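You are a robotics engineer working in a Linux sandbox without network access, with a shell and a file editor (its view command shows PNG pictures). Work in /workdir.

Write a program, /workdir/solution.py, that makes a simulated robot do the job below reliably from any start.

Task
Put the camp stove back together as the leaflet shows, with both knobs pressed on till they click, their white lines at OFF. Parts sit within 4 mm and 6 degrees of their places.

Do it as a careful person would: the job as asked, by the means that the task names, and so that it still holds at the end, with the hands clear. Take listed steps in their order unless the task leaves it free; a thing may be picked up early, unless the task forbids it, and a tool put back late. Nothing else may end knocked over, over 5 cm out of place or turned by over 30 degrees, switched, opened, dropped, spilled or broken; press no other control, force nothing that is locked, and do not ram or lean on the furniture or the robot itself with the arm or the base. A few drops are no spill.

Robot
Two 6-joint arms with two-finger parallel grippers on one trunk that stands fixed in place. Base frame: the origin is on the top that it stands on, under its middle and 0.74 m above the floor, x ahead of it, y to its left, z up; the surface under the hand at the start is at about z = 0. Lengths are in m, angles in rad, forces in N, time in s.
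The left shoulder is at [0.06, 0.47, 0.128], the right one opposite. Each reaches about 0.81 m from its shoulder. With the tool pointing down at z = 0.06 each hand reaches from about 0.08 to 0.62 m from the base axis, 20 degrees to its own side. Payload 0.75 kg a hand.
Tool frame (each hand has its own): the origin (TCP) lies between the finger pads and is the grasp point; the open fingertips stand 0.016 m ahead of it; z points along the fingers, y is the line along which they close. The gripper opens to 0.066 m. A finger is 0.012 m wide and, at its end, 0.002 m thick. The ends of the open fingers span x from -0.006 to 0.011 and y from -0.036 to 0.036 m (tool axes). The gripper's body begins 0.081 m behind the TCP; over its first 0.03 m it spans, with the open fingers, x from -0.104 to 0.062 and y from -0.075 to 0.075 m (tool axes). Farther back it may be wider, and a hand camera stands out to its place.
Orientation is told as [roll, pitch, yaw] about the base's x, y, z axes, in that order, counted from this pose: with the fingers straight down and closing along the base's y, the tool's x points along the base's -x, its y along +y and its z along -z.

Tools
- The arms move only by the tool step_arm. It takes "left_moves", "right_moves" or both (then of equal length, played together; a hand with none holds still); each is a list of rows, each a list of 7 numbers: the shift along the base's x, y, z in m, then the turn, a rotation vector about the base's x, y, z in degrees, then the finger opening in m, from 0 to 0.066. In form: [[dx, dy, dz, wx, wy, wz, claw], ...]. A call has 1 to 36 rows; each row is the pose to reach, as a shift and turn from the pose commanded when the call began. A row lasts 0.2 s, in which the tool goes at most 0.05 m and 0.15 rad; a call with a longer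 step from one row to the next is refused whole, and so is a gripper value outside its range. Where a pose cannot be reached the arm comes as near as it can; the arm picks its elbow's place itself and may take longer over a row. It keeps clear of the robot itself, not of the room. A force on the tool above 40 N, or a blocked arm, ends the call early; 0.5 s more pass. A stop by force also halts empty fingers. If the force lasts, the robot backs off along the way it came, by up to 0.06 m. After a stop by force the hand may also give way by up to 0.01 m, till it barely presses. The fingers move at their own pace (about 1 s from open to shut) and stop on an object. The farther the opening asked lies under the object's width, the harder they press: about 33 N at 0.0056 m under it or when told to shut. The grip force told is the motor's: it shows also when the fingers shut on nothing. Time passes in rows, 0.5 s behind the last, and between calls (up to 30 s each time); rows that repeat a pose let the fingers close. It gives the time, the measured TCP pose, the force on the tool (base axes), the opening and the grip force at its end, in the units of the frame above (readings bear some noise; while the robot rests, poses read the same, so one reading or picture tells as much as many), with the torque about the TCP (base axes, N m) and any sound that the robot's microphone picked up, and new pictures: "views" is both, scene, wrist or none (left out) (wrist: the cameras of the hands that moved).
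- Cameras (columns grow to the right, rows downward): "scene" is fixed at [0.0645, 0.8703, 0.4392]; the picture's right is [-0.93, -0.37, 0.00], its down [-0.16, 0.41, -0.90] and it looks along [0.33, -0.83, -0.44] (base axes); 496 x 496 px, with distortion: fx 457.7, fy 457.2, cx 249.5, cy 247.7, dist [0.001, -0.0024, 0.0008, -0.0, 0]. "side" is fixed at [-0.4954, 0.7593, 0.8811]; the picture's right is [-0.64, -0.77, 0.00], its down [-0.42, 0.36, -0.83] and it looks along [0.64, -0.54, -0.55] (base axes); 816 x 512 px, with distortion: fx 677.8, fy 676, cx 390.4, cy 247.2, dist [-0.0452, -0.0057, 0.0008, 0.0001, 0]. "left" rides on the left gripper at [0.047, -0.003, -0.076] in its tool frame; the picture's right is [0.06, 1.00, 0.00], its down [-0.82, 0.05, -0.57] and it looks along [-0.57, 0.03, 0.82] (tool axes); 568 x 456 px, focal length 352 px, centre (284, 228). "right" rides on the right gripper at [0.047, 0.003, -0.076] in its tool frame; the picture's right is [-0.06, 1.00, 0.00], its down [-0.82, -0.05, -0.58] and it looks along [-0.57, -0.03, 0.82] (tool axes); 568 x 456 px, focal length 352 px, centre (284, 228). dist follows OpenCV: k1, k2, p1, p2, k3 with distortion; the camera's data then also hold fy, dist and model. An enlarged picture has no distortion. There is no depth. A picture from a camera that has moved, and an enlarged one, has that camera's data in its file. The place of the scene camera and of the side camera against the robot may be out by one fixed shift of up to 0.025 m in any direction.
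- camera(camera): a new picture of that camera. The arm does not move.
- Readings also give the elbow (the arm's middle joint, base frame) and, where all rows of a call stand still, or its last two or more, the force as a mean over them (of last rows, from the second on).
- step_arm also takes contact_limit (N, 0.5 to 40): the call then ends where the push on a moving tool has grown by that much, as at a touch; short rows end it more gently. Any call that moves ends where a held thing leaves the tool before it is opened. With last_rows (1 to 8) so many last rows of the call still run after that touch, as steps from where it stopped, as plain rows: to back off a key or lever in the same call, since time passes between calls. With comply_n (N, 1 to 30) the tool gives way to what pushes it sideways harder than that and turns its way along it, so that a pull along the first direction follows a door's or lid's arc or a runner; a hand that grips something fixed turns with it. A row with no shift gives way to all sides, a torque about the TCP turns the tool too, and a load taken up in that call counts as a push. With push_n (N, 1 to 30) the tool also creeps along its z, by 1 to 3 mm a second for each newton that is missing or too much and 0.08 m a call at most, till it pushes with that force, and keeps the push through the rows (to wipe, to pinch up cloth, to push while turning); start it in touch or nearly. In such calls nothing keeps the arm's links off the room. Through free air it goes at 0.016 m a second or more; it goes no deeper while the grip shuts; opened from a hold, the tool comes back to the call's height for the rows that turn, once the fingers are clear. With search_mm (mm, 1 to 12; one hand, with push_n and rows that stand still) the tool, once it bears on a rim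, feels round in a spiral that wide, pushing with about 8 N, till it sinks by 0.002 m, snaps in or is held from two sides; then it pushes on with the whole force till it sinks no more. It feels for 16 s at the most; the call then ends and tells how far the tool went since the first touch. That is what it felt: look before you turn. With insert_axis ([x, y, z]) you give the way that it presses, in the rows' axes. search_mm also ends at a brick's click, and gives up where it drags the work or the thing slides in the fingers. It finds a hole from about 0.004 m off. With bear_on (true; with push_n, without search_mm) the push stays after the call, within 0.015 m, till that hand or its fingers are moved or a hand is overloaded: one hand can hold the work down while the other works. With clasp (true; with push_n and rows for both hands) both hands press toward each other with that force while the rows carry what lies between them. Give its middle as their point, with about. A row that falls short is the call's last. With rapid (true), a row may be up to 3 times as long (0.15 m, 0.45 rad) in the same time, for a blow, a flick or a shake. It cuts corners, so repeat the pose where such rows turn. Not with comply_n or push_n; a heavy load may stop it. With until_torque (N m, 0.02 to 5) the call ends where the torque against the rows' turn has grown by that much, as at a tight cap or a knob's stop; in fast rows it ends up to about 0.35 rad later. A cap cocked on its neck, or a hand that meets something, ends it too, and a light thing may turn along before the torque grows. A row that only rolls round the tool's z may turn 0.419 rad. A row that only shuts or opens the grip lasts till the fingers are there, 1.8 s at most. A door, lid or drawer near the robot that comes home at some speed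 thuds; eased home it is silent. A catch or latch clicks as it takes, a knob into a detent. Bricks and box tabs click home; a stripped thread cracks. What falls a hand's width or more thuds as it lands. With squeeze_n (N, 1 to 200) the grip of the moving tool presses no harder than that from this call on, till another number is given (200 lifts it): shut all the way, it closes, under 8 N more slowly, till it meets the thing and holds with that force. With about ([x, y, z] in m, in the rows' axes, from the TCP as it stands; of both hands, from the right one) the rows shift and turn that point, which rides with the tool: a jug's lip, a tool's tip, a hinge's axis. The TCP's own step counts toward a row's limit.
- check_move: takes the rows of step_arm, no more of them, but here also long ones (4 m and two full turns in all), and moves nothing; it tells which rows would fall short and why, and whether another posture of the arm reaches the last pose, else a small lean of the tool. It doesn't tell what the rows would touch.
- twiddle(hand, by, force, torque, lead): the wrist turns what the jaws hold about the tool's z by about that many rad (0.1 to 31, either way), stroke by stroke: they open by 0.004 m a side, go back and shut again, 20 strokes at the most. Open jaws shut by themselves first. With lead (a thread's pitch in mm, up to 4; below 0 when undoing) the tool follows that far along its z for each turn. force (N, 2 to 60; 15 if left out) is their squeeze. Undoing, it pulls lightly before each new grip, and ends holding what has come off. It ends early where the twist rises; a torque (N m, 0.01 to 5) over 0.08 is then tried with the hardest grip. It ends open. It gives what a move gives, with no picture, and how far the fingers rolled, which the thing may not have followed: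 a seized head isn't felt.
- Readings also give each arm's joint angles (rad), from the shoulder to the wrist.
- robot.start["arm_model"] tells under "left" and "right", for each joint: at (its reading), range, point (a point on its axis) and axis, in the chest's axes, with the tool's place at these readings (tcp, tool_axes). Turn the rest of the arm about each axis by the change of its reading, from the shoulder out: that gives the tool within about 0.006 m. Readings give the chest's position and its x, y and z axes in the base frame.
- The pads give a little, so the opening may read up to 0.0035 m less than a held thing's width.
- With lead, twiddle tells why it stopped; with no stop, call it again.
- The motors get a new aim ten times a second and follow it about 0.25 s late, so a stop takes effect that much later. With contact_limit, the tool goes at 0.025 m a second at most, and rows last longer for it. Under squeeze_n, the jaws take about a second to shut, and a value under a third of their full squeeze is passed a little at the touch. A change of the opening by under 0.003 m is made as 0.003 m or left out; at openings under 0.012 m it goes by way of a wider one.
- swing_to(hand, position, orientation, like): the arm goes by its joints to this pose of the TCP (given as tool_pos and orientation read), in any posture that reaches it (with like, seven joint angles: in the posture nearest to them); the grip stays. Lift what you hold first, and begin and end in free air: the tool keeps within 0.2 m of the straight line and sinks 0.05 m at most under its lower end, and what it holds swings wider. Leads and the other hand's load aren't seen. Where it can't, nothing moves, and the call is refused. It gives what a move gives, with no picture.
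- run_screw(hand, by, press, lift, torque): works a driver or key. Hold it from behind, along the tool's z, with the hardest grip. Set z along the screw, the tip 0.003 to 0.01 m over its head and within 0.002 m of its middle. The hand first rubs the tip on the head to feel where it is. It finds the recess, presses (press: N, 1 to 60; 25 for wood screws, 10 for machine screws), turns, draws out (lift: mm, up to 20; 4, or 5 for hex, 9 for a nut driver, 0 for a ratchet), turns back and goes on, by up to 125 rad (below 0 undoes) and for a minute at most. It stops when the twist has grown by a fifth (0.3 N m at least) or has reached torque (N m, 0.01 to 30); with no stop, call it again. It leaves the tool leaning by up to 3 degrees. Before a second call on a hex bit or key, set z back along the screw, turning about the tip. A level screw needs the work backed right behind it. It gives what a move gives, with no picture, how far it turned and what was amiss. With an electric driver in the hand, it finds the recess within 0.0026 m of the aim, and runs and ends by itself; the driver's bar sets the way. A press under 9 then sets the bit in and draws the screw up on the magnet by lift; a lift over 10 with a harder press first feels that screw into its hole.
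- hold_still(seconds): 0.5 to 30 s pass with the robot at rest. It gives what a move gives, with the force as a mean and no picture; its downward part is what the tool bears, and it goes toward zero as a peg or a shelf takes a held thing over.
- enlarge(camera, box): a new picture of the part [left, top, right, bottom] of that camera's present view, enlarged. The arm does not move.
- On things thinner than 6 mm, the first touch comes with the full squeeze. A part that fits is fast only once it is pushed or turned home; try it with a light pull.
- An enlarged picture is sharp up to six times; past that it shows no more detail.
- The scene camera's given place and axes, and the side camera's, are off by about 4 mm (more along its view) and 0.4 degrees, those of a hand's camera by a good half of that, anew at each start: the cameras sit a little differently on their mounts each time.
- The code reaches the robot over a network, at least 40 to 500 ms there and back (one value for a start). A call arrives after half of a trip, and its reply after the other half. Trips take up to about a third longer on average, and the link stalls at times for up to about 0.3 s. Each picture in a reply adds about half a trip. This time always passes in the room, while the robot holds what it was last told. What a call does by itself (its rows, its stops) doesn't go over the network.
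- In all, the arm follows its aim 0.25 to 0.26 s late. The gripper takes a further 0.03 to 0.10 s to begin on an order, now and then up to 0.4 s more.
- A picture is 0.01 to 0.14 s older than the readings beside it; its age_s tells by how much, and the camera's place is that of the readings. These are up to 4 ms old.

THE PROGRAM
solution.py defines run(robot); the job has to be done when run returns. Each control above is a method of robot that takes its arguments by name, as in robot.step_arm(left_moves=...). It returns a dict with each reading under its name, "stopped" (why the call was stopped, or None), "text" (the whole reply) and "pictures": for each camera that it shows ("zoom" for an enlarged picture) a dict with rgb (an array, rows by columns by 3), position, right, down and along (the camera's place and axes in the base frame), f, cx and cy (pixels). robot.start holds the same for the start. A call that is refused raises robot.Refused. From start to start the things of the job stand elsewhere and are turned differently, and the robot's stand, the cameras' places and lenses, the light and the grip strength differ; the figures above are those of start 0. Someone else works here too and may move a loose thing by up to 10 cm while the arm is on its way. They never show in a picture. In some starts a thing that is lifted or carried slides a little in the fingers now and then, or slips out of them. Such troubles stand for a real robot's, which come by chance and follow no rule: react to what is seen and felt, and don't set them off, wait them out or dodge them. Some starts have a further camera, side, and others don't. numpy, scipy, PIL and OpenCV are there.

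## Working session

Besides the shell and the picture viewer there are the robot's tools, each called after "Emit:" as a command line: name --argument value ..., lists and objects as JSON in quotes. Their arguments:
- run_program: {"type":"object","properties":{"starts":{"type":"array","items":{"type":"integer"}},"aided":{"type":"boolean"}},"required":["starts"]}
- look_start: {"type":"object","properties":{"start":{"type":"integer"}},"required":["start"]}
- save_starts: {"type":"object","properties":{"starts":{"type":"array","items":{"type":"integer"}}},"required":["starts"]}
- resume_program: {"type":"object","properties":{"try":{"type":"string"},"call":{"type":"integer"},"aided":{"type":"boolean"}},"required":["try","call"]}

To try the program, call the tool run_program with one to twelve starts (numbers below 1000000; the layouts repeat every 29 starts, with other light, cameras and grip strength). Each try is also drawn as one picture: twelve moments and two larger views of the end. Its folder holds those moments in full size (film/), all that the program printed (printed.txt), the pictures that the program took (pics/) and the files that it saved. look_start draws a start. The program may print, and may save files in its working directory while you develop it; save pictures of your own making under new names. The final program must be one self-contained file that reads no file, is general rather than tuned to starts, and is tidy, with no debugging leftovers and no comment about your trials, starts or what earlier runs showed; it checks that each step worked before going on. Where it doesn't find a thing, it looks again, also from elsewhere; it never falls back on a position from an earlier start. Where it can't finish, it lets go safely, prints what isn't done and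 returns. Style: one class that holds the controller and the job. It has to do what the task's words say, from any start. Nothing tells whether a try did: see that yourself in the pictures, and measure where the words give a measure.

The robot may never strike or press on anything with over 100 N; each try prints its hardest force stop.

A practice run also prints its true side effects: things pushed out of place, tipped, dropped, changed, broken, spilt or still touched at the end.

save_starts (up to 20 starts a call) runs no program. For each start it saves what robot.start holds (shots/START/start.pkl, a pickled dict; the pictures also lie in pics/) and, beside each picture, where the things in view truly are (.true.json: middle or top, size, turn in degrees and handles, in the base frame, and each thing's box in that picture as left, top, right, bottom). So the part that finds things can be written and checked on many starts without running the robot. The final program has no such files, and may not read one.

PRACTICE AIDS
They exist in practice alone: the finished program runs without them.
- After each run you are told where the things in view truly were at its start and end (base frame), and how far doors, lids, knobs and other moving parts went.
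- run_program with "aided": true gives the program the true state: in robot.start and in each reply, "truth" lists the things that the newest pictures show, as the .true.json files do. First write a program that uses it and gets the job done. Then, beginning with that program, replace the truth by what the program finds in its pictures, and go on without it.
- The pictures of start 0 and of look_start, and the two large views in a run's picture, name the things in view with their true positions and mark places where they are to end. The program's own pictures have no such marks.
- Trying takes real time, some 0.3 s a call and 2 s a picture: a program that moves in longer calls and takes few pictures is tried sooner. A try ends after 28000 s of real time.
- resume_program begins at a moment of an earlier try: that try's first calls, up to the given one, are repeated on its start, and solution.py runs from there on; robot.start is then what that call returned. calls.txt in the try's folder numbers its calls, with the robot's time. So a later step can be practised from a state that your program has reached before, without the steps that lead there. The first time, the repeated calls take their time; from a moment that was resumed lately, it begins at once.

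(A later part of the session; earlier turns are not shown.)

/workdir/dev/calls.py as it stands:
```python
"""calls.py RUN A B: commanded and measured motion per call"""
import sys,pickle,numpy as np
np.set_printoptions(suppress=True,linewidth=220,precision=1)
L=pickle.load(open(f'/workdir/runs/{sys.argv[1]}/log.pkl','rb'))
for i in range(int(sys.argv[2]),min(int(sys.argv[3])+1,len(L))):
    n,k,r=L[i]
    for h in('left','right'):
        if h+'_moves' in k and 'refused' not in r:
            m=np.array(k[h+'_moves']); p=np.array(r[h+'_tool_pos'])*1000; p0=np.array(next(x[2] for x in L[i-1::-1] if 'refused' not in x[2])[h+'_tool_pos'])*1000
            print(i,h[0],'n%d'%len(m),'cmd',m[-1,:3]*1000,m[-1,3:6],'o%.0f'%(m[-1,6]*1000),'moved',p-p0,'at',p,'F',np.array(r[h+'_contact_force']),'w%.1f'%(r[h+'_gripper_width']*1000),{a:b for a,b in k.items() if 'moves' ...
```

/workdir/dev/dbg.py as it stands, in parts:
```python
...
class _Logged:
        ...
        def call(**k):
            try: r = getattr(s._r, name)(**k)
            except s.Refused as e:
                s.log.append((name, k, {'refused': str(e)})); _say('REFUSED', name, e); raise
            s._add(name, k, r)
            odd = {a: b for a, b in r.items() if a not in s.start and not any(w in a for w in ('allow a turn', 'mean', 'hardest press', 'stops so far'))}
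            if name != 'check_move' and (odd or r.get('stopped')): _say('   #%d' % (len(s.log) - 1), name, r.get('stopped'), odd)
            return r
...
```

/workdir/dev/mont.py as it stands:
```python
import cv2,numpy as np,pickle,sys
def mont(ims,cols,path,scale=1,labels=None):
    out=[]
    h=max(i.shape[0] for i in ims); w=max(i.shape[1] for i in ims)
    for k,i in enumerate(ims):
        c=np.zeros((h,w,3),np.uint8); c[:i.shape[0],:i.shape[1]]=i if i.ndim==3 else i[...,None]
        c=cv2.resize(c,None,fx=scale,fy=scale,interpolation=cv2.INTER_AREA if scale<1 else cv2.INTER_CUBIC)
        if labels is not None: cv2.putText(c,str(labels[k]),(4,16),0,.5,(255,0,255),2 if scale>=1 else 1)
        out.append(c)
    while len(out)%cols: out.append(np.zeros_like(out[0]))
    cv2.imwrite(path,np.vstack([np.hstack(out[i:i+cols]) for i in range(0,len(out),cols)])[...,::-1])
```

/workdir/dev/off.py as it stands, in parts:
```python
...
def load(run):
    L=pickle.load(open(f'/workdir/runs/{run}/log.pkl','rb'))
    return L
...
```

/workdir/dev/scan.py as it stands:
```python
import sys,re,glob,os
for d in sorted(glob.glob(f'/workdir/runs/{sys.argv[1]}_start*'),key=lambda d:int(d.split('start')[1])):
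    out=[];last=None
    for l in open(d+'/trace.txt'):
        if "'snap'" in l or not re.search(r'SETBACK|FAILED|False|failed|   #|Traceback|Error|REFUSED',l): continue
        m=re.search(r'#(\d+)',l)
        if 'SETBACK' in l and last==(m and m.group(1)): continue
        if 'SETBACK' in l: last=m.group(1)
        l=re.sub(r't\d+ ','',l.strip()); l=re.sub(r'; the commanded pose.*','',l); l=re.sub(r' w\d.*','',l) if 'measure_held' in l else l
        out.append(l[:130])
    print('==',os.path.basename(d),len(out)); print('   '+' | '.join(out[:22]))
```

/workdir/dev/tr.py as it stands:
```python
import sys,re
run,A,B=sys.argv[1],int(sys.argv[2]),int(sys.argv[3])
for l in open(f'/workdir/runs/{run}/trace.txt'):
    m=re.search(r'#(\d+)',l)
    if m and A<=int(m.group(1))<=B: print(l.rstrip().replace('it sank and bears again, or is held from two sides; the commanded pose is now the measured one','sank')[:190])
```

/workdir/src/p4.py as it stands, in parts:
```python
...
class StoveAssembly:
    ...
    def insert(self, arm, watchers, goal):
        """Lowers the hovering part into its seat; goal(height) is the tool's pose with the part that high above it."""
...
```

```bash
cd /workdir && python dev/scan.py 021 | cut -c1-1500
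```

```text
== 021_start34 195
   #194 step_arm stopped in row 3 (left hand): the force on the tool passed its limit at 62 N (the readings are from after the stop) | #194 pick SETBACK stopped in row 3 (left hand): the force on the tool passed its limit at 62 N (the readings are from after the st | #218 insert FAILED | #297 search left pan support False | #297 refit SETBACK it is not where it was | #303 search left pan support False | #305 search left pan support False | #307 search left pan support False | #309 search left pan support False | #311 search left pan support False | #313 search left pan support False | #315 search left pan support False | #317 search left pan support False | #319 search left pan support False | #321 search left pan support False | #323 search left pan support False | #325 search left pan support False | #327 search left pan support False | #329 search left pan support False | #329 locate SETBACK it is nowhere to be seen | #330 let_go SETBACK a pose is out of reach | #331 let_go SETBACK a pose is out of reach
== 021_start37 148
   #37 measure_held False seen+ m0.27 | #44 refit SETBACK it is not where it was | #272 insert FAILED | #294 search right pan support False | #294 refit SETBACK it is not where it was | #300 search right pan support False | #302 search right pan support False | #304 search right pan support False | #306 search right pan support False | #308 search right pan support False | #310 search right pan support False | #312 search right pan support False | #314 search right pan support False | #316 search right pan support False | #317 step_arm stopped in row 4 (right hand): the force on the tool passed its limit at 40 N (the readings are from after the stop) | #317 locate SETBACK stopped in row 4 (right hand): the force on the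 tool passed its limit at 40 N (the readings are from after the | #318 let_go SETBACK a pose is out of reach | #319 let_go SETBACK a pose is out of reach | #322 search right pan support False | #324 search right pan support False | #326 search right pan support False | #328 search right pan support False
== 021_start38 54
   #37 insert FAILED | #87 refit SETBACK it is not where it was | #189 refit SETBACK it is not where it was | #247 search right burner disc False | #247 refit SETBACK it is not where it was | #316 refit SETBACK it is not where it was | #372 step_arm stopped in row 8 (left hand): it sank and bears again, or is held from two sides | #372 insert FAILED | #395 search right knob False | #395 refit SETBACK it is not where it was | #403 search right knob False | #403 refit SETBACK it is not where it was | #409 search right knob False | #411 search right knob False | #413 search right knob False | #415 search right knob False | #417 search right knob False | #419 search right knob False | #421 search right knob False | #423 search right knob False | #425 search right knob False | #427 search right knob False
== 021_start42 12
   #35 insert FAILED | #52 insert FAILED | #63 insert FAILED | #117 step_arm None {'left hand out of reach, approached as far as the arm can': "row 1 (row 1: the arm would meet the robot's body | #117 approach SETBACK left hand out of reach, approached as far as the arm can | #125 refit SETBACK it is not where it was | #204 step_arm stopped in row 3 (left hand): the held thing left the tool | #204 pick SETBACK it slipped out of the fingers | #225 insert FAILED | #299 search right burner disc False | #299 refit SETBACK it is not where it was | #362 insert FAILED
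== 021_start44 68
   #29 insert FAILED | #49 refit SETBACK it is not where it was | #114 insert FAILED | #207 step_arm stopped in row 9 (right hand): the held thing left the tool | #207 place SETBACK it slipped out of the fingers | #213 search right flame ring False | #215 search right flame ring False | #227 step_arm stopped in row 6 (right hand): the held thing left the tool | #227 place SETBACK it slipped out of the fingers | #259 insert FAILED | #302 insert FAILED | #354 search right burner disc False | #354 refit SETBACK it is not where it was | #383 insert FAILED | #400 insert FAILED | #408 insert FAILED | #417 insert FAILED | #418 place SETBACK it would not go into its seat | #452 insert FAILED | #467 insert FAILED | #481 insert FAILED | #492 insert FAILED
== 021_start47 1
   #18 refit SETBACK it is not where it was
== 021_start48 5
   #39 measure_held False seen- m0.30 | #39 insert FAILED | #62 refit SETBACK it is not where it was | #273 insert FAILED | #277 insert FAILED
== 021_start50 12
   #43 insert FAILED | #60 measure_held False seen- m0.23 | #67 refit SETBACK it is not where it was | #96 insert FAILED | #156 step_arm stopped in row 3 (right hand): the held thing left the tool | #156 pick SETBACK it slipped out of the fingers | #164 search right burner base False | #164 refit SETBACK it is not where it was | #170 search right burner base False | #172 search right burner base False | #174 search right burner base False | #176 search right burner base False
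== 021_start51 68
   #339 search right knob False | #339 refit SETBACK it is not where it was | #345 search right knob False | #349 search right knob False | #349 refit SETBACK it is not where it was | #355 search right knob False | #357 search right knob False | #359 search right knob False | #361 search right knob False | #363 search right knob False | #365 search right knob False | #367 search right knob False | #369 search right knob False | #371 search right knob False | #373 search right knob False | #375 search right knob False | #377 search right knob False | #379 search right knob False | #381 search right knob False | #381 locate SETBACK it is nowhere to be seen | #382 let_go SETBACK a pose is out of reach | #383 let_go SETBACK a pose is out of reach
== 021_start52 1
   #148 insert FAILED
== 021_start53 0
   
== 021_start57 5
   #166 search right flame ring False | #166 refit SETBACK it is not where it was | #172 search right flame ring False | #362 search right knob False | #362 refit SETBACK it is not where it was
```

View /workdir/runs/021_start51/film.png

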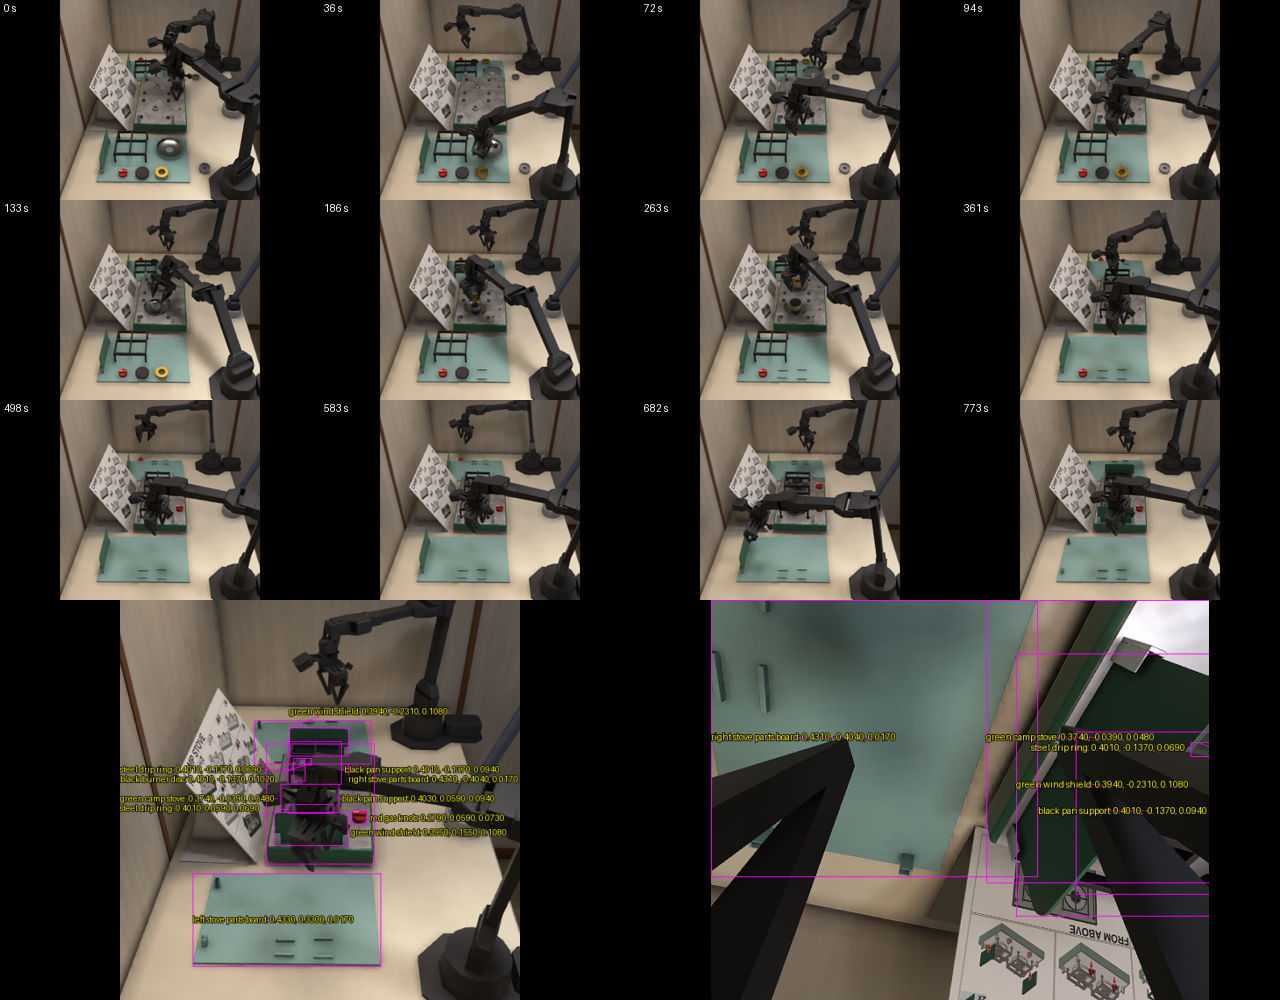

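```bash
cd /workdir && python dev/tr.py 021_start34 180 200; python dev/tr.py 021_start34 290 299; echo; python dev/tr.py 021_start37 290 296;  echo; python dev/tr.py 021_start44 200 262 | grep -v approach; echo;  python dev/tr.py 021_start51 335 560 | grep -v -E "False|approach" | head -50
```

```text
#180 t274 measure_held True seen+ m0.78 w53.1 rot[-0.3 -1.   0. ] pos[ -2.4  -0.1 -25.6] off rot[-0.2  0.9  0. ] pos[-0.9 -0.2 12.2]
#182 t277 approach short -1.1 aside 0.9
#185 t280 measure_held True seen+ m0.70 w53.1 rot[-0.5 -1.2 -0. ] pos[ -2.3  -0.2 -25.8] off rot[ 0.  -0.1  0. ] pos[-0.3 -1.  -1. ]
#189 placed rot[ 0.2  0.  -1.1] pos[-0.6 -0.9 -0.9] 0.69
#190 t289 install DONE right flame ring
#190 t289 plan left burner disc w57 lean -0 pick -2 place -45
#192 t292 refit m0.52 [441.9 416.2   9. ] tilt 0 head -6
#192 t292 plan left burner disc w57 lean -0 pick -51 place -45
   #194 step_arm stopped in row 3 (left hand): the force on the tool passed its limit at 62 N (the readings are from after the stop); the commanded pose is now the measured one {'stopped in 
#194 pick SETBACK stopped in row 3 (left hand): the force on the tool passed its limit at 62 N (the readings are from after the stop); the commanded pose is now the measured one
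#198 t302 plan left burner disc w57 lean -0 pick -51 place -45
#200 t305 refit m0.53 [443.  415.8   8.3] tilt 9 head -6
#200 t305 plan left burner disc w57 lean -0 pick -6 place -45
#290 t433 measure_held True seen+ m0.70 w55.5 rot[-0.8  0.5  0. ] pos[ -3.3  -0.1 -21.5] off rot[0.3 1.1 0. ] pos[ 1.9 -0.6 -1. ]
#294 placed rot[ 0.  -1.2  0.1] pos[ 2.2 -0.9 -1.5] 0.56
#295 t441 install DONE right burner disc
#295 t441 plan left pan support w6 lean -10 pick 1 place -90
#297 t444 search left pan support False
#297 refit SETBACK it is not where it was
#297 pick SETBACK it is not where it was

#291 placed rot[ 0.3 -0.4 -0. ] pos[-1.1 -0.3 -1.8] 0.71
#292 t345 install DONE left pan support
#292 t345 plan right pan support w6 lean -10 pick -0 place 90
#294 t347 search right pan support False
#294 refit SETBACK it is not where it was
#294 pick SETBACK it is not where it was

   #207 step_arm stopped in row 9 (right hand): the held thing left the tool; the commanded pose is now the measured one {'stopped in row 9 (right hand)': 'the held thing left the tool; the 
#207 place SETBACK it slipped out of the fingers
#213 t287 search right flame ring False
#215 t290 search right flame ring False
#217 t294 search right flame ring [ 369.  -452.4    2.1] tilt 8 head 10
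#217 t294 plan right flame ring w54 lean -0 pick -5 place 45
#219 t298 refit m0.57 [ 368.5 -450.8    0.7] tilt 0 head 12
#219 t298 plan right flame ring w54 lean -0 pick -3 place 45
#221 t301 refit m0.45 [ 368.6 -450.7    1.2] tilt 1 head 14
   #227 step_arm stopped in row 6 (right hand): the held thing left the tool; the commanded pose is now the measured one {'stopped in row 6 (right hand)': 'the held thing left the tool; the 
#227 place SETBACK it slipped out of the fingers
#233 t317 search right flame ring [ 376.4 -447.    -1.4] tilt 15 head -7
#233 t317 plan right flame ring w54 lean 10 pick -8 place 45
#235 t322 refit m0.50 [ 374.5 -444.2    0.7] tilt 3 head -4
#235 t322 plan right flame ring w54 lean -0 pick 11 place 45
#238 t326 refit m0.49 [ 374.3 -444.     1.1] tilt 2 head -7
#245 t337 measure_held True seen+ m0.27 w51.8 rot[ 1.3  0.9 -0.1] pos[ -2.5   0.4 -24.8] off rot[2.  1.5 0.4] pos[ 2.   1.4 32.6]
#248 t340 measure_held True seen+ m0.31 w51.8 rot[ 1.4  0.6 -0.1] pos[ -2.4   0.3 -24.8] off rot[-0.3 -0.3 -0.2] pos[-0.6 -0.6 15.7]
#259 t351 measure_held True seen+ m0.24 w51.8 rot[ 1.2  0.2 -0.1] pos[ -2.3   0.3 -24.7] off rot[ 0.  -0.  -0.1] pos[ 3.6  0.3 -0.9]
#259 t351 insert FAILED
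#261 t354 measure_held True seen+ m0.25 w51.8 rot[ 1.1  0.3 -0.1] pos[ -2.3   0.3 -24.8] off rot[ 0.   1.6 -0. ] pos[ 0.3  1.  29.5]

#336 placed rot[ 0.4  0.7 -0.4] pos[ 0.6  0.4 -1.1] 0.77
#337 t413 install DONE left knob
#337 t413 plan right knob w11 lean 10 pick -45 place 0
#339 refit SETBACK it is not where it was
#339 pick SETBACK it is not where it was
#347 t428 search right knob [ 538.4 -545.2    8.5] tilt 24 head -48
#347 t428 plan right knob w11 lean -0 pick -48 place 0
#349 refit SETBACK it is not where it was
#349 pick SETBACK it is not where it was
#381 locate SETBACK it is nowhere to be seen
#382 let_go SETBACK a pose is out of reach
#383 let_go SETBACK a pose is out of reach
#388 t490 search right knob [ 539.3 -543.8    7.7] tilt 24 head -50
#388 t490 plan right knob w11 lean 10 pick -49 place 0
#390 refit SETBACK it is not where it was
#390 pick SETBACK it is not where it was
#398 t504 search right knob [ 537.1 -544.6    9. ] tilt 23 head -47
#398 t504 plan right knob w11 lean -10 pick -46 place 0
#400 refit SETBACK it is not where it was
#400 pick SETBACK it is not where it was
#432 locate SETBACK it is nowhere to be seen
#433 let_go SETBACK a pose is out of reach
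#434 let_go SETBACK a pose is out of reach
#439 t566 search right knob [ 537.4 -542.2    7.3] tilt 12 head 28
#439 t566 plan right knob w11 lean -0 pick 28 place 0
#441 refit SETBACK it is not where it was
#441 pick SETBACK it is not where it was
#447 t576 search right knob [ 537.8 -542.5   14.7] tilt 13 head 29
#447 t576 plan right knob w11 lean -0 pick 29 place 0
#449 refit SETBACK it is not where it was
#449 pick SETBACK it is not where it was
#481 locate SETBACK it is nowhere to be seen
#482 let_go SETBACK a pose is out of reach
#483 let_go SETBACK a pose is out of reach
#486 t634 search right knob [ 538.4 -542.2   14.7] tilt 14 head 32
#486 t634 plan right knob w11 lean -0 pick 32 place 0
#488 t637 search right knob [ 537.7 -540.     5.7] tilt 19 head 83
#488 refit SETBACK it is not where it was
#488 pick SETBACK it is not where it was
#492 t642 plan right knob w11 lean 10 pick 83 place 0
#494 t645 refit m0.80 [ 538.  -539.5    5.7] tilt 25 head 87
#494 t645 plan right knob w11 lean 10 pick 87 place 0
#496 t648 refit m0.74 [ 538.1 -539.6    6. ] tilt 25 head 87
#504 t660 measure_held True seen+ m0.73 w10.8 rot[-0.1 -4.9 -0.3] pos[ -0.7  -0.  -36.4] off rot[-2.7  6.   0.8] pos[-0.9 -5.  58.6]
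#508 t663 measure_held True seen+ m0.70 w10.8 rot[-0.1 -4.1 -0.3] pos[ -0.7  -0.  -36.6] off rot[ 0.2  0.4 -0.3] pos[-0.6 -0.3 22. ]
   #511 step_arm stopped in row 8 (right hand): sank {'the right tool went since the first touch': [0.0001, -0.0003, -0.0018], 'heard': 'snap', 'stopped in row 8 (right hand)': 'sank'}
#515 placed rot[-0.1 -0.2  1.1] pos[ 0.4 -0.3  0. ] 0.74
#516 t680 install DONE right knob
#518 t683 refit m0.80 [598.9 339.5   5.8] tilt 0 head 92
#518 t683 plan left wind shield w3 lean -20 pick -88 place 0
```

```bash
cd /workdir && cat > dev/mp.py <<'E'
"""mp.py SCALE run:call[:cam] ... -> /tmp/a.png"""
import sys,pickle,cv2,numpy as np
sys.path.insert(0,'/workdir/dev')
from mont import mont
scale=float(sys.argv[1]); ims=[];lab=[];C={}
for a in sys.argv[2:]:
    run,calls=a.split(':')
    L=C.setdefault(run,None) or pickle.load(open(f'/workdir/runs/{run}/log.pkl','rb')); C[run]=L
    for i in calls.split(','):
        for c,p in L[int(i)][2].get('pictures',{}).items():
            ims.append((255*(cv2.imdecode(p['rgb'],1)/255)**.8).astype(np.uint8)); lab.append(f'{run[9:]} {i} {c}')
mont(ims,min(len(ims),int(1750/(568*scale))),'/tmp/a.png',scale,lab)
E
python dev/mp.py .75 021_start34:297,303,305,307 021_start37:294,300,302,304 021_start44:213,215,217,219
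```

```text
(no output)
```

View /tmp/a.png

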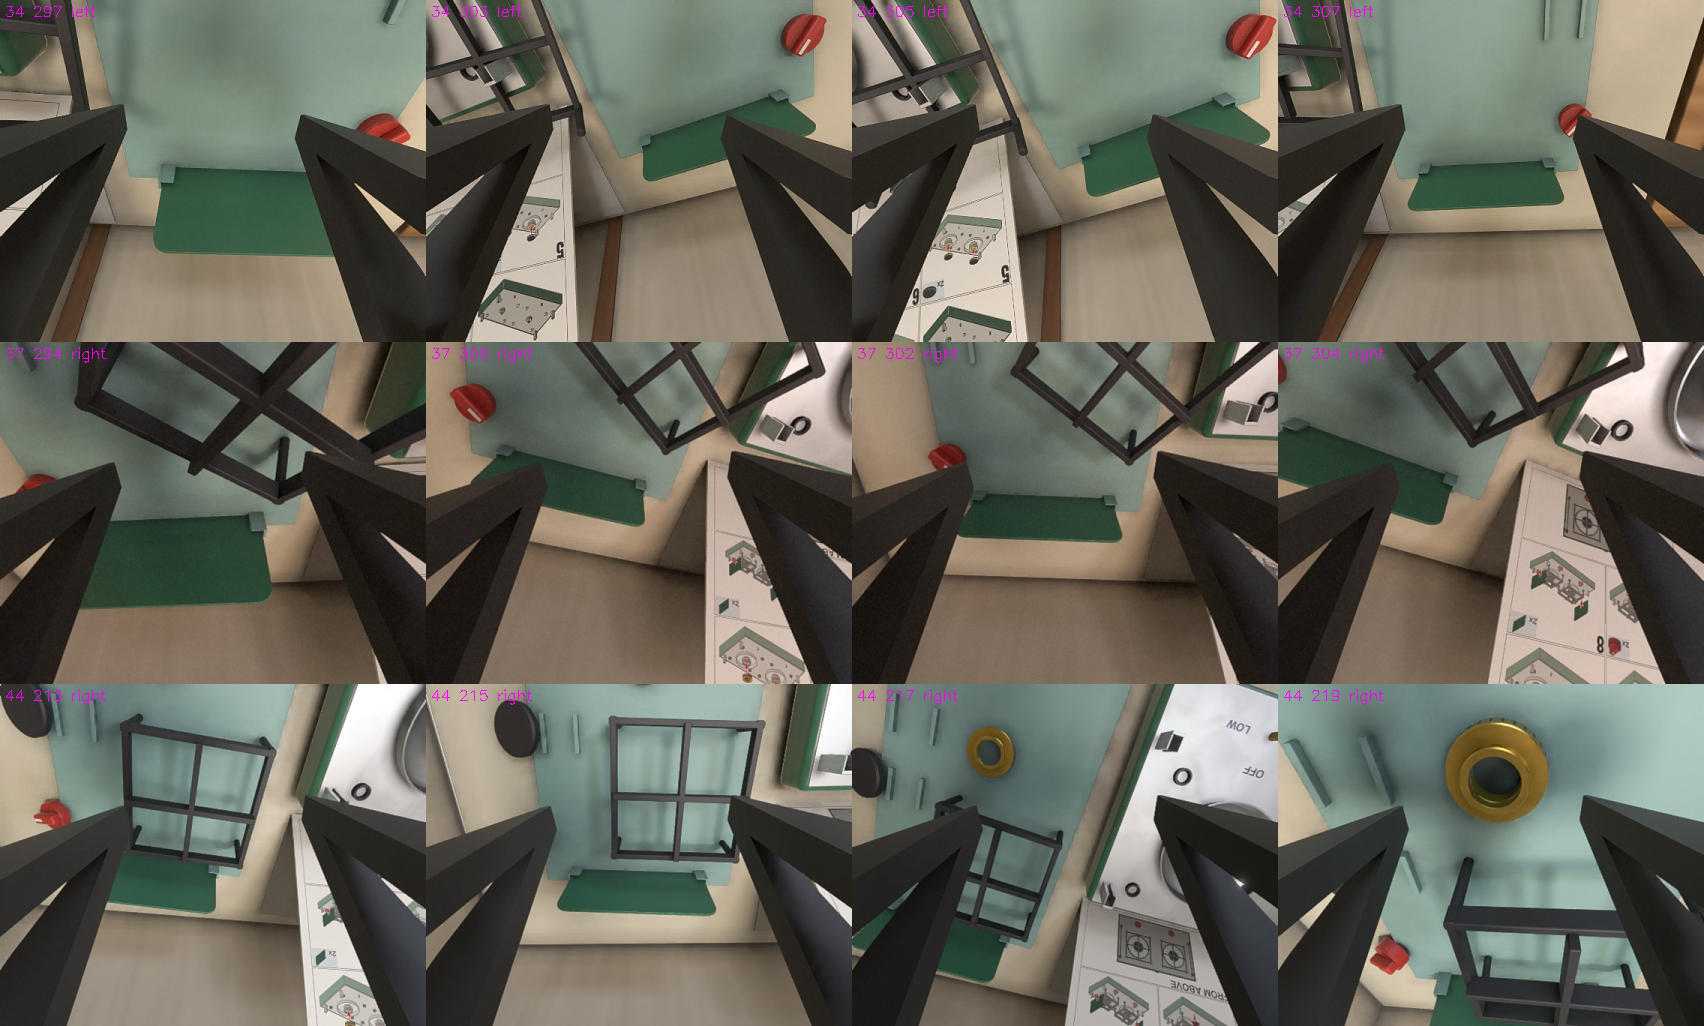

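```bash
cd /workdir && python dev/tr.py 021_start34 194 236 | grep -E "plan|refit|DONE|placed" ; python dev/calls.py 021_start34 191 210 | cut -c1-140; python dev/tr.py 021_start37 40 260 | grep -E "plan right|DONE right" ; python dev/mp.py .6 021_start34:192,200,202,203,204,205,206,207,208,209,210,211,212 
```

```text
#198 t302 plan left burner disc w57 lean -0 pick -51 place -45
#200 t305 refit m0.53 [443.  415.8   8.3] tilt 9 head -6
#200 t305 plan left burner disc w57 lean -0 pick -6 place -45
#203 t310 refit m0.69 [441.9 416.3   8.6] tilt 0 head -6
#233 placed rot[ 4.   8.9 -0.2] pos[-2.8  1.2  3.5] 0.41
#233 t351 plan left burner disc w57 lean -10 pick -60 place -45
#235 t354 refit m0.48 [399.9  62.3  93. ] tilt 2 head -46
#235 t354 plan left burner disc w57 lean -0 pick -106 place -45
191 l n5 cmd [  72.8   68.2 -139.4] [-3.6  0.9 19.9] o66 moved [  71.6   69.1 -131.1] at [440.6 415.2  84.6] F [ 0.9 -0.2  3.5] w66.0  
192 l n1 cmd [0. 0. 0.] [ 0. -0.  0.] o66 moved [ 0.   0.2 -0.7] at [440.6 415.4  83.9] F [ 0.1 -1.3  3. ] w66.0 {'views': 'wrist'} 
193 l n8 cmd [11.8 -4.9  7.2] [  4.9   1.2 -50.1] o66 moved [ 9.4 -3.7  3.2] at [450.  411.7  87.1] F [-8.2  0.9 -0.5] w66.0  
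194 l n3 cmd [ -6.3   0.5 -41. ] [ 0.9 -0.5  1.3] o66 moved [-1.  -0.4 -3.7] at [449.  411.3  83.4] F [-8.1  0.3 -1.9] w66.0  
195 l n1 cmd [0. 0. 0.] [-0.  0. -0.] o66 moved [0.  0.2 0.4] at [449.  411.5  83.8] F [-7.2  1.4 -0.7] w66.0  
196 l n3 cmd [ 0.7  1.1 46.1] [-0.1 -1.3  0.2] o66 moved [ 0.5  0.2 32.7] at [449.5 411.7 116.5] F [ 1.3  0.4 -5. ] w66.0  
197 l n2 cmd [-1.1  0.4 40.1] [ 0.1 -0.   0.2] o66 moved [ 0.3  0.1 39.7] at [449.8 411.8 156.2] F [ 0.  -0.2 -5. ] w66.0  
198 r n2 cmd [0.1 2.5 2.6] [0.  1.2 0.8] o66 moved [-1.6  0.9  3.9] at [ 369.1 -340.7  213.1] F [-6.2 -3.  -4.1] w66.0  
199 l n3 cmd [ -5.   -0.7 -91.2] [1.4 4.  0.4] o66 moved [ -2.9   1.1 -72.1] at [447.  413.1  85.1] F [0.4 0.6 3.9] w66.0  
200 l n1 cmd [0. 0. 0.] [ 0. -0. -0.] o66 moved [-0.6  0.2 -0.8] at [446.4 413.3  84.3] F [0.2 0.2 3.1] w66.0 {'views': 'wrist'} 
201 l n7 cmd [-2.7  8.2 16.5] [-9.3 -7.3 44.7] o66 moved [-4.2  6.   3.5] at [442.2 419.3  87.8] F [10.  -1.6 -1.5] w66.0  
202 l n3 cmd [  1.1  -1.5 -52. ] [-0.6  2.5 -1.2] o66 moved [  2.2  -1.2 -39.5] at [444.4 418.1  48.3] F [ 0.9 -0.1  4.5] w66.0  
203 l n1 cmd [-0.  0.  0.] [ 0. -0.  0.] o66 moved [-0.2  0.  -0.9] at [444.2 418.1  47.4] F [1.2 0.2 4. ] w66.0 {'views': 'wrist'} 
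204 l n2 cmd [10.8 -3.9 -1.4] [7.3 5.  0.7] o66 moved [ 7.2 -2.3 -4.1] at [451.4 415.8  43.3] F [-8.3  1.2  0.5] w66.0  
205 l n1 cmd [-1.3 -1.4 -4.8] [-2.   1.2 -0.3] o66 moved [ 0.  -3.  -4.3] at [451.4 412.8  39. ] F [-8.9  0.5  0.4] w66.0  
206 l n1 cmd [-2.   1.1 -3.6] [0.2 0.4 0.3] o66 moved [ 1.   1.  -1.4] at [452.4 413.8  37.6] F [0.7 0.1 2.8] w66.0  
207 l n1 cmd [-5.8 -0.1 -6.3] [ 0.5  0.8 -0.2] o66 moved [-4.7  1.3 -5.2] at [447.7 415.1  32.4] F [ 0.8 -0.2  4.2] w66.0  
208 l n1 cmd [ 2.3 -2.8  0.5] [-0.  -0.9 -0.3] o66 moved [ 0.6 -2.8 -0.9] at [448.3 412.3  31.5] F [0.7 0.7 2.3] w66.0  
209 l n1 cmd [-0.  0.  0.] [0. 0. 0.] o0 moved [ 0.4  0.  -0.6] at [448.7 412.3  30.9] F [ 2.5 -0.5  6.2] w55.2  
210 l n3 cmd [ 8.8  1.6 54.2] [-0.5 -2.9  0.7] o0 moved [ 2.9 -0.1 34.9] at [451.6 412.2  65.8] F [ 1.1 -0.8 -7.5] w55.2  
#42 t58 plan right drip ring w4 lean -0 pick 21 place 45
#48 t65 plan right drip ring w4 lean -0 pick 45 place 60
#50 t68 plan right drip ring w4 lean -0 pick 17 place 45
#73 t94 install DONE right drip ring
#105 t130 plan right burner base w48 lean 10 pick 56 place 0
#107 t134 plan right burner base w48 lean 10 pick 67 place 0
#141 t170 install DONE right burner base
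#166 t200 plan right flame ring w54 lean 20 pick 30 place 120
#168 t203 plan right flame ring w54 lean 20 pick 33 place 120
#193 t232 install DONE right flame ring
#219 t264 plan right burner disc w57 lean -0 pick 57 place 45
#221 t266 plan right burner disc w57 lean -0 pick 51 place 45
#243 t293 install DONE right burner disc
```

View /tmp/a.png

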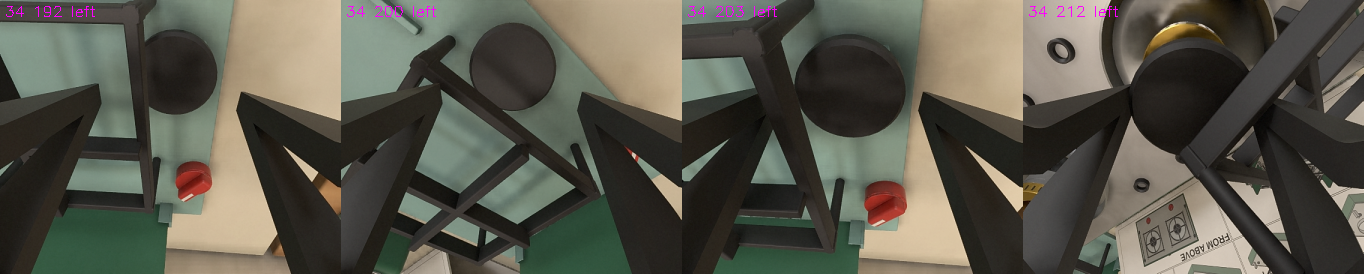

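```bash
cd /workdir && head -16 runs/021_start34/trace.txt | grep "left"; head -18 runs/021_start37/trace.txt | grep "right"; python dev/tr.py 021_start34 0 192 | grep -E "refit|DONE" | cut -c1-100; python dev/mp.py .5 021_start34:12,18,20,73,75,77,134,136,138,140 021_start37:14,44,50,107,109,168,170,221,223,224,229,230,231,232,233
```

```text
#16 t30 search left drip ring [332.  262.8   7.4] tilt 0 head -1
#16 t30 search left burner base [251.5 396.4   7. ] tilt 2 head -0
#16 t30 search left flame ring [360.2 411.6  10.2] tilt 1 head 1
#16 t30 search left burner disc [441.4 412.5   8.6] tilt 5 head -2
#16 t30 search left pan support [498.9 284.8   6.2] tilt 0 head 1
#16 t30 search left knob [548.8 435.4   7.3] tilt 2 head -38
#16 t30 search left wind shield [610.6 326.9   6.1] tilt 1 head 92
#16 t30 plan left drip ring w4 lean -0 pick -16 place -45
#16 t24 search right drip ring [ 313.4 -315.1    8. ] tilt 2 head 6
#16 t24 search right burner base [ 169.9 -267.5   -0.2] tilt 3 head -4
#16 t24 search right flame ring [ 238.2 -486.     5.3] tilt 18 head -2
#16 t24 search right burner disc [ 427.4 -450.4    7.7] tilt 3 head -3
#16 t24 search right pan support [ 482.8 -320.1    5.3] tilt 0 head -0
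#16 t24 search right knob [ 547.4 -473.9    6.6] tilt 3 head 48
#16 t24 search right wind shield [ 593.6 -362.     8.4] tilt 1 head 89
#18 t37 refit m0.76 [332.1 262.    6.9] tilt 0 head -5
#21 t42 refit m0.76 [333.  262.    5.9] tilt 0 head -13
#44 t77 install DONE left drip ring
#46 t81 refit m0.67 [ 322.4 -362.     8.8] tilt 1 head -1
#48 t84 refit m0.58 [ 322.6 -362.2    8.6] tilt 0 head 4
#70 t116 install DONE right drip ring
#72 t120 refit m0.53 [252.2 397.3   5.9] tilt 1 head 11
#74 t123 refit m0.64 [252.2 397.6   5.6] tilt 1 head 15
#106 t167 install DONE left burner base
#108 t170 refit m0.67 [ 236.4 -478.9    6.4] tilt 14 head -13
#110 t173 refit m0.71 [ 236.9 -479.     5.9] tilt 14 head -12
#134 t207 install DONE right burner base
#136 t210 refit m0.79 [361.8 414.1   8.8] tilt 1 head 1
#138 t213 refit m0.80 [362.  414.1   8.8] tilt 0 head -8
#165 t252 install DONE left flame ring
#167 t255 refit m0.71 [ 358.4 -497.     9.2] tilt 1 head -5
#169 t258 refit m0.71 [ 358.4 -496.6    9.9] tilt 1 head -1
#190 t289 install DONE right flame ring
#192 t292 refit m0.52 [441.9 416.2   9. ] tilt 0 head -6
```

View /tmp/a.png

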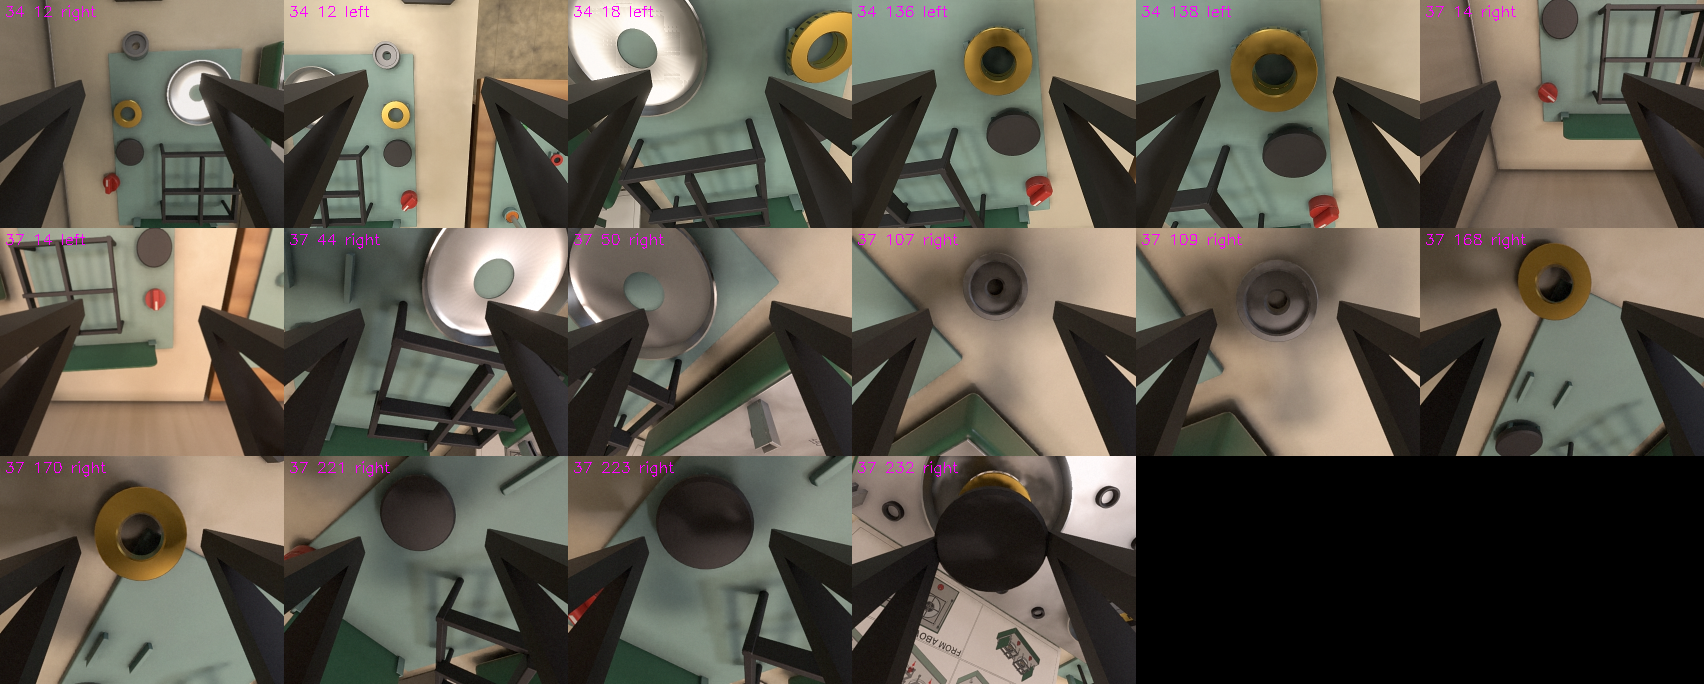

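```bash
cd /workdir && python dev/tr.py 021_start37 42 60 | cut -c1-120; python dev/calls.py 021_start37 49 60 | cut -c1-130; python dev/calls.py 021_start37 222 232 | cut -c1-130; python dev/calls.py 021_start37 240 244 | cut -c1-130;python dev/calls.py 021_start37 292 294 | cut -c1-130; ls runs/021_start37/film; python - <<'E'
import cv2,glob,numpy as np,sys
sys.path.insert(0,'/workdir/dev')
from mont import mont
fs=sorted(glob.glob('/workdir/runs/021_start37/film/*'))[:8]
ims=[cv2.imread(f)[60:260,100:360,::-1].copy() for f in fs]
mont(ims,4,'/tmp/a.png',1.6,[f.split('/')[-1] for f in fs])
E
```

```text
#42 t58 install DONE left drip ring
#42 t58 plan right drip ring w4 lean -0 pick 21 place 45
#44 t61 search right drip ring [ 312.6 -313.7    6.4] tilt 0 head -0
#44 refit SETBACK it is not where it was
#44 pick SETBACK it is not where it was
#48 t65 plan right drip ring w4 lean -0 pick 45 place 60
#50 t68 refit m0.79 [ 312.6 -313.6    7.2] tilt 0 head 2
#50 t68 plan right drip ring w4 lean -0 pick 17 place 45
#53 t72 refit m0.72 [ 312.6 -313.5    6.6] tilt 0 head 1
#57 t75 approach short -0.5 aside 0.4
49 r n5 cmd [-62.8  98.5 -93.6] [-4.6  3.5 22.4] o66 moved [-60.   94.8 -79.6] at [ 270.2 -269.6   86.7] F [1.3 0.3 4.2] w66.1  
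50 r n1 cmd [ 0. -0.  0.] [-0.  0. -0.] o66 moved [-0.4  0.1 -0.5] at [ 269.8 -269.5   86.2] F [ 0.7 -0.7  4.5] w66.1 {'views': 'w
51 r n5 cmd [ 62.4 -91.    4.3] [  0.1  -0.8 -28.3] o22 moved [ 60.  -89.3  -2.5] at [ 329.8 -358.8   83.7] F [1.6 1.8 0.2] w22.4 
52 r n3 cmd [ -2.6  -2.7 -37. ] [ 0.1  0.9 -0.7] o22 moved [  0.3  -3.1 -30.4] at [ 330.1 -361.9   53.3] F [-0.4  0.8  4.9] w22.4 
53 r n1 cmd [ 0.  0. -0.] [-0.  0.  0.] o22 moved [-0.2 -0.1 -0.5] at [ 329.9 -362.    52.8] F [-0.4 -0.6  4.1] w22.4 {'views': 'w
54 r n1 cmd [  0.8   0.4 -10. ] [-0.3 -0.1 -0.6] o22 moved [ 0.6  0.  -8.4] at [ 330.5 -362.    44.4] F [-0.1 -0.4  4. ] w22.4  
55 r n1 cmd [ 0.3  0.6 -5.9] [-0.2 -0.2 -0.3] o22 moved [ 0.3  1.3 -6.5] at [ 330.8 -360.7   37.9] F [ 0.9 -0.8  4.6] w22.4  
56 r n1 cmd [ 0.5 -1.7 -2.7] [-0.3  0.1  0.2] o22 moved [-0.2 -0.9 -3.2] at [ 330.6 -361.6   34.7] F [ 0.1 -0.4  4.4] w22.4  
57 r n1 cmd [ 0.8 -1.  -2.2] [ 0.1 -0.1  0.1] o22 moved [ 0.3 -0.3 -2.7] at [ 330.9 -361.9   32. ] F [-1.5  0.4  5.1] w22.4  
58 r n1 cmd [ 0. -0. -0.] [-0.  0.  0.] o0 moved [ 0.3 -0.1 -0.3] at [ 331.2 -362.    31.7] F [-1.1  1.7  7. ] w3.2  
59 r n3 cmd [ 7.  5. 51.] [ 2.  -2.5  0.2] o0 moved [ 1.5  2.3 36.1] at [ 332.7 -359.7   67.8] F [ 1.   0.3 -8.2] w3.2  
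60 r n12 cmd [106.6 234.   54.3] [-0.6  1.9 31.9] o0 moved [111.8 233.9  63.2] at [ 444.5 -125.8  131. ] F [-7.9 -6.4 -2. ] w3.2  
222 r n3 cmd [  7.1  -1.4 -32.2] [ 2.   1.2 -7.6] o66 moved [  8.1  -1.  -31.7] at [ 430.4 -439.3   52.4] F [0.7 0.6 3.6] w65.8  
223 r n1 cmd [0. 0. 0.] [ 0. -0. -0.] o66 moved [-0.2  0.1 -0.6] at [ 430.2 -439.2   51.8] F [1.1 0.8 3.5] w65.8 {'views': 'wrist'
224 r n1 cmd [ 4.7 -2.3 -4.8] [-1.3  1.6 -0.6] o66 moved [ 1.  -3.7 -8.6] at [ 431.2 -442.9   43.2] F [-8.7 -0.5 -0.5] w65.8  
225 r n1 cmd [ 1.1  2.5 -4.4] [ 0.1 -0.  -0.2] o66 moved [ 0.7  1.1 -3. ] at [ 431.9 -441.8   40.2] F [-6.6 -0.1  2.3] w65.8  
226 r n1 cmd [-2.3  1.5 -3.9] [ 0.3  0.4 -0.3] o66 moved [ 1.3  0.8 -1.9] at [ 433.2 -441.    38.3] F [1.5 0.3 4.3] w65.8  
227 r n1 cmd [-4.3 -0.1 -5.2] [-0.1  0.8  0.3] o66 moved [-3.4  0.4 -5.2] at [ 429.8 -440.6   33.1] F [ 2.  -0.1  3.4] w65.8  
228 r n1 cmd [ 1.3 -0.8  0.1] [-0.2 -0.4  0.4] o66 moved [-0.1 -0.3 -0.8] at [ 429.7 -440.9   32.3] F [0.9 0.1 2.9] w65.8  
229 r n1 cmd [-0.  0.  0.] [-0. -0. -0.] o0 moved [ 1.  -0.6  0.1] at [ 430.7 -441.5   32.4] F [-1.6 -0.3  5.2] w55.6  
230 r n3 cmd [ 7.8  1.4 52.2] [ 0.9 -2.9 -0.1] o0 moved [ 2.9  2.7 35.3] at [ 433.6 -438.8   67.7] F [-0.4  0.1 -7.4] w55.6  
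231 r n15 cmd [-36.5 354.   77.9] [-1.9  5.6 -2.9] o0 moved [-30.3 353.1  88.4] at [403.3 -85.7 156.1] F [-10.5 -12.7  -5.4] w55.6
232 r n1 cmd [-0. -0.  0.] [-0.  0. -0.] o0 moved [ 0.1  0.4 -0.1] at [403.4 -85.3 156. ] F [-10.7 -11.3  -5.6] w55.6 {'views': 'w
240 r n3 cmd [ 1.1  0.4 40.8] [ 0.3 -0.3  0.5] o66 moved [ 1.5  1.2 39.6] at [399.9 -85.7 160.4] F [-1.3 -1.2 -5.6] w66.1  
241 r n2 cmd [ 0.7 -0.3 29.3] [-0.9  0.7  0.6] o66 moved [-0.7 -1.4 49.9] at [399.2 -87.1 210.3] F [-10.7 -11.5  -6.3] w66.1  
242 r n1 cmd [0. 0. 0.] [-0.  0. -0.] o66 moved [-0.1  0.2  0.3] at [399.1 -86.9 210.6] F [-12.1 -11.8  -7.2] w66.1 {'views': 'wri
243 r n8 cmd [ -38.4 -252.8    5.1] [  0.3  -0.9 -23.9] o66 moved [ -33.8 -249.9   -0.9] at [ 365.3 -336.8  209.7] F [8.8 4.5 2.8]
244 l n5 cmd [144.6   8.8 -79.6] [ 1.3  1.9 27. ] o66 moved [139.9  13.  -76.1] at [500.9 362.  136. ] F [-10.4   2.4  -1.9] w66.1
292 l n10 cmd [-41.6 255.1 -13.5] [-0.1 -0.5 68.9] o66 moved [-40.3 253.3 -14.5] at [362.4 349.4 206.4] F [ 9.4 -4.3  2.8] w66.1  
293 r n5 cmd [ 96.4  30.4 -78.8] [  0.4  -6.  -24. ] o66 moved [ 89.9  29.3 -74.6] at [ 453.5 -309.6  138. ] F [-8.1 -3.9 -0.6] w6
294 r n1 cmd [ 0. -0. -0.] [0. 0. 0.] o66 moved [ 1.   0.3 -0.2] at [ 454.5 -309.3  137.8] F [-7.5 -4.4 -1.5] w66.1 {'views': 'wri
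00_0s.png
01_35s.png
02_69s.png
03_91s.png
04_130s.png
05_183s.png
06_253s.png
07_349s.png
08_479s.png
09_563s.png
10_658s.png
11_733s.png
```

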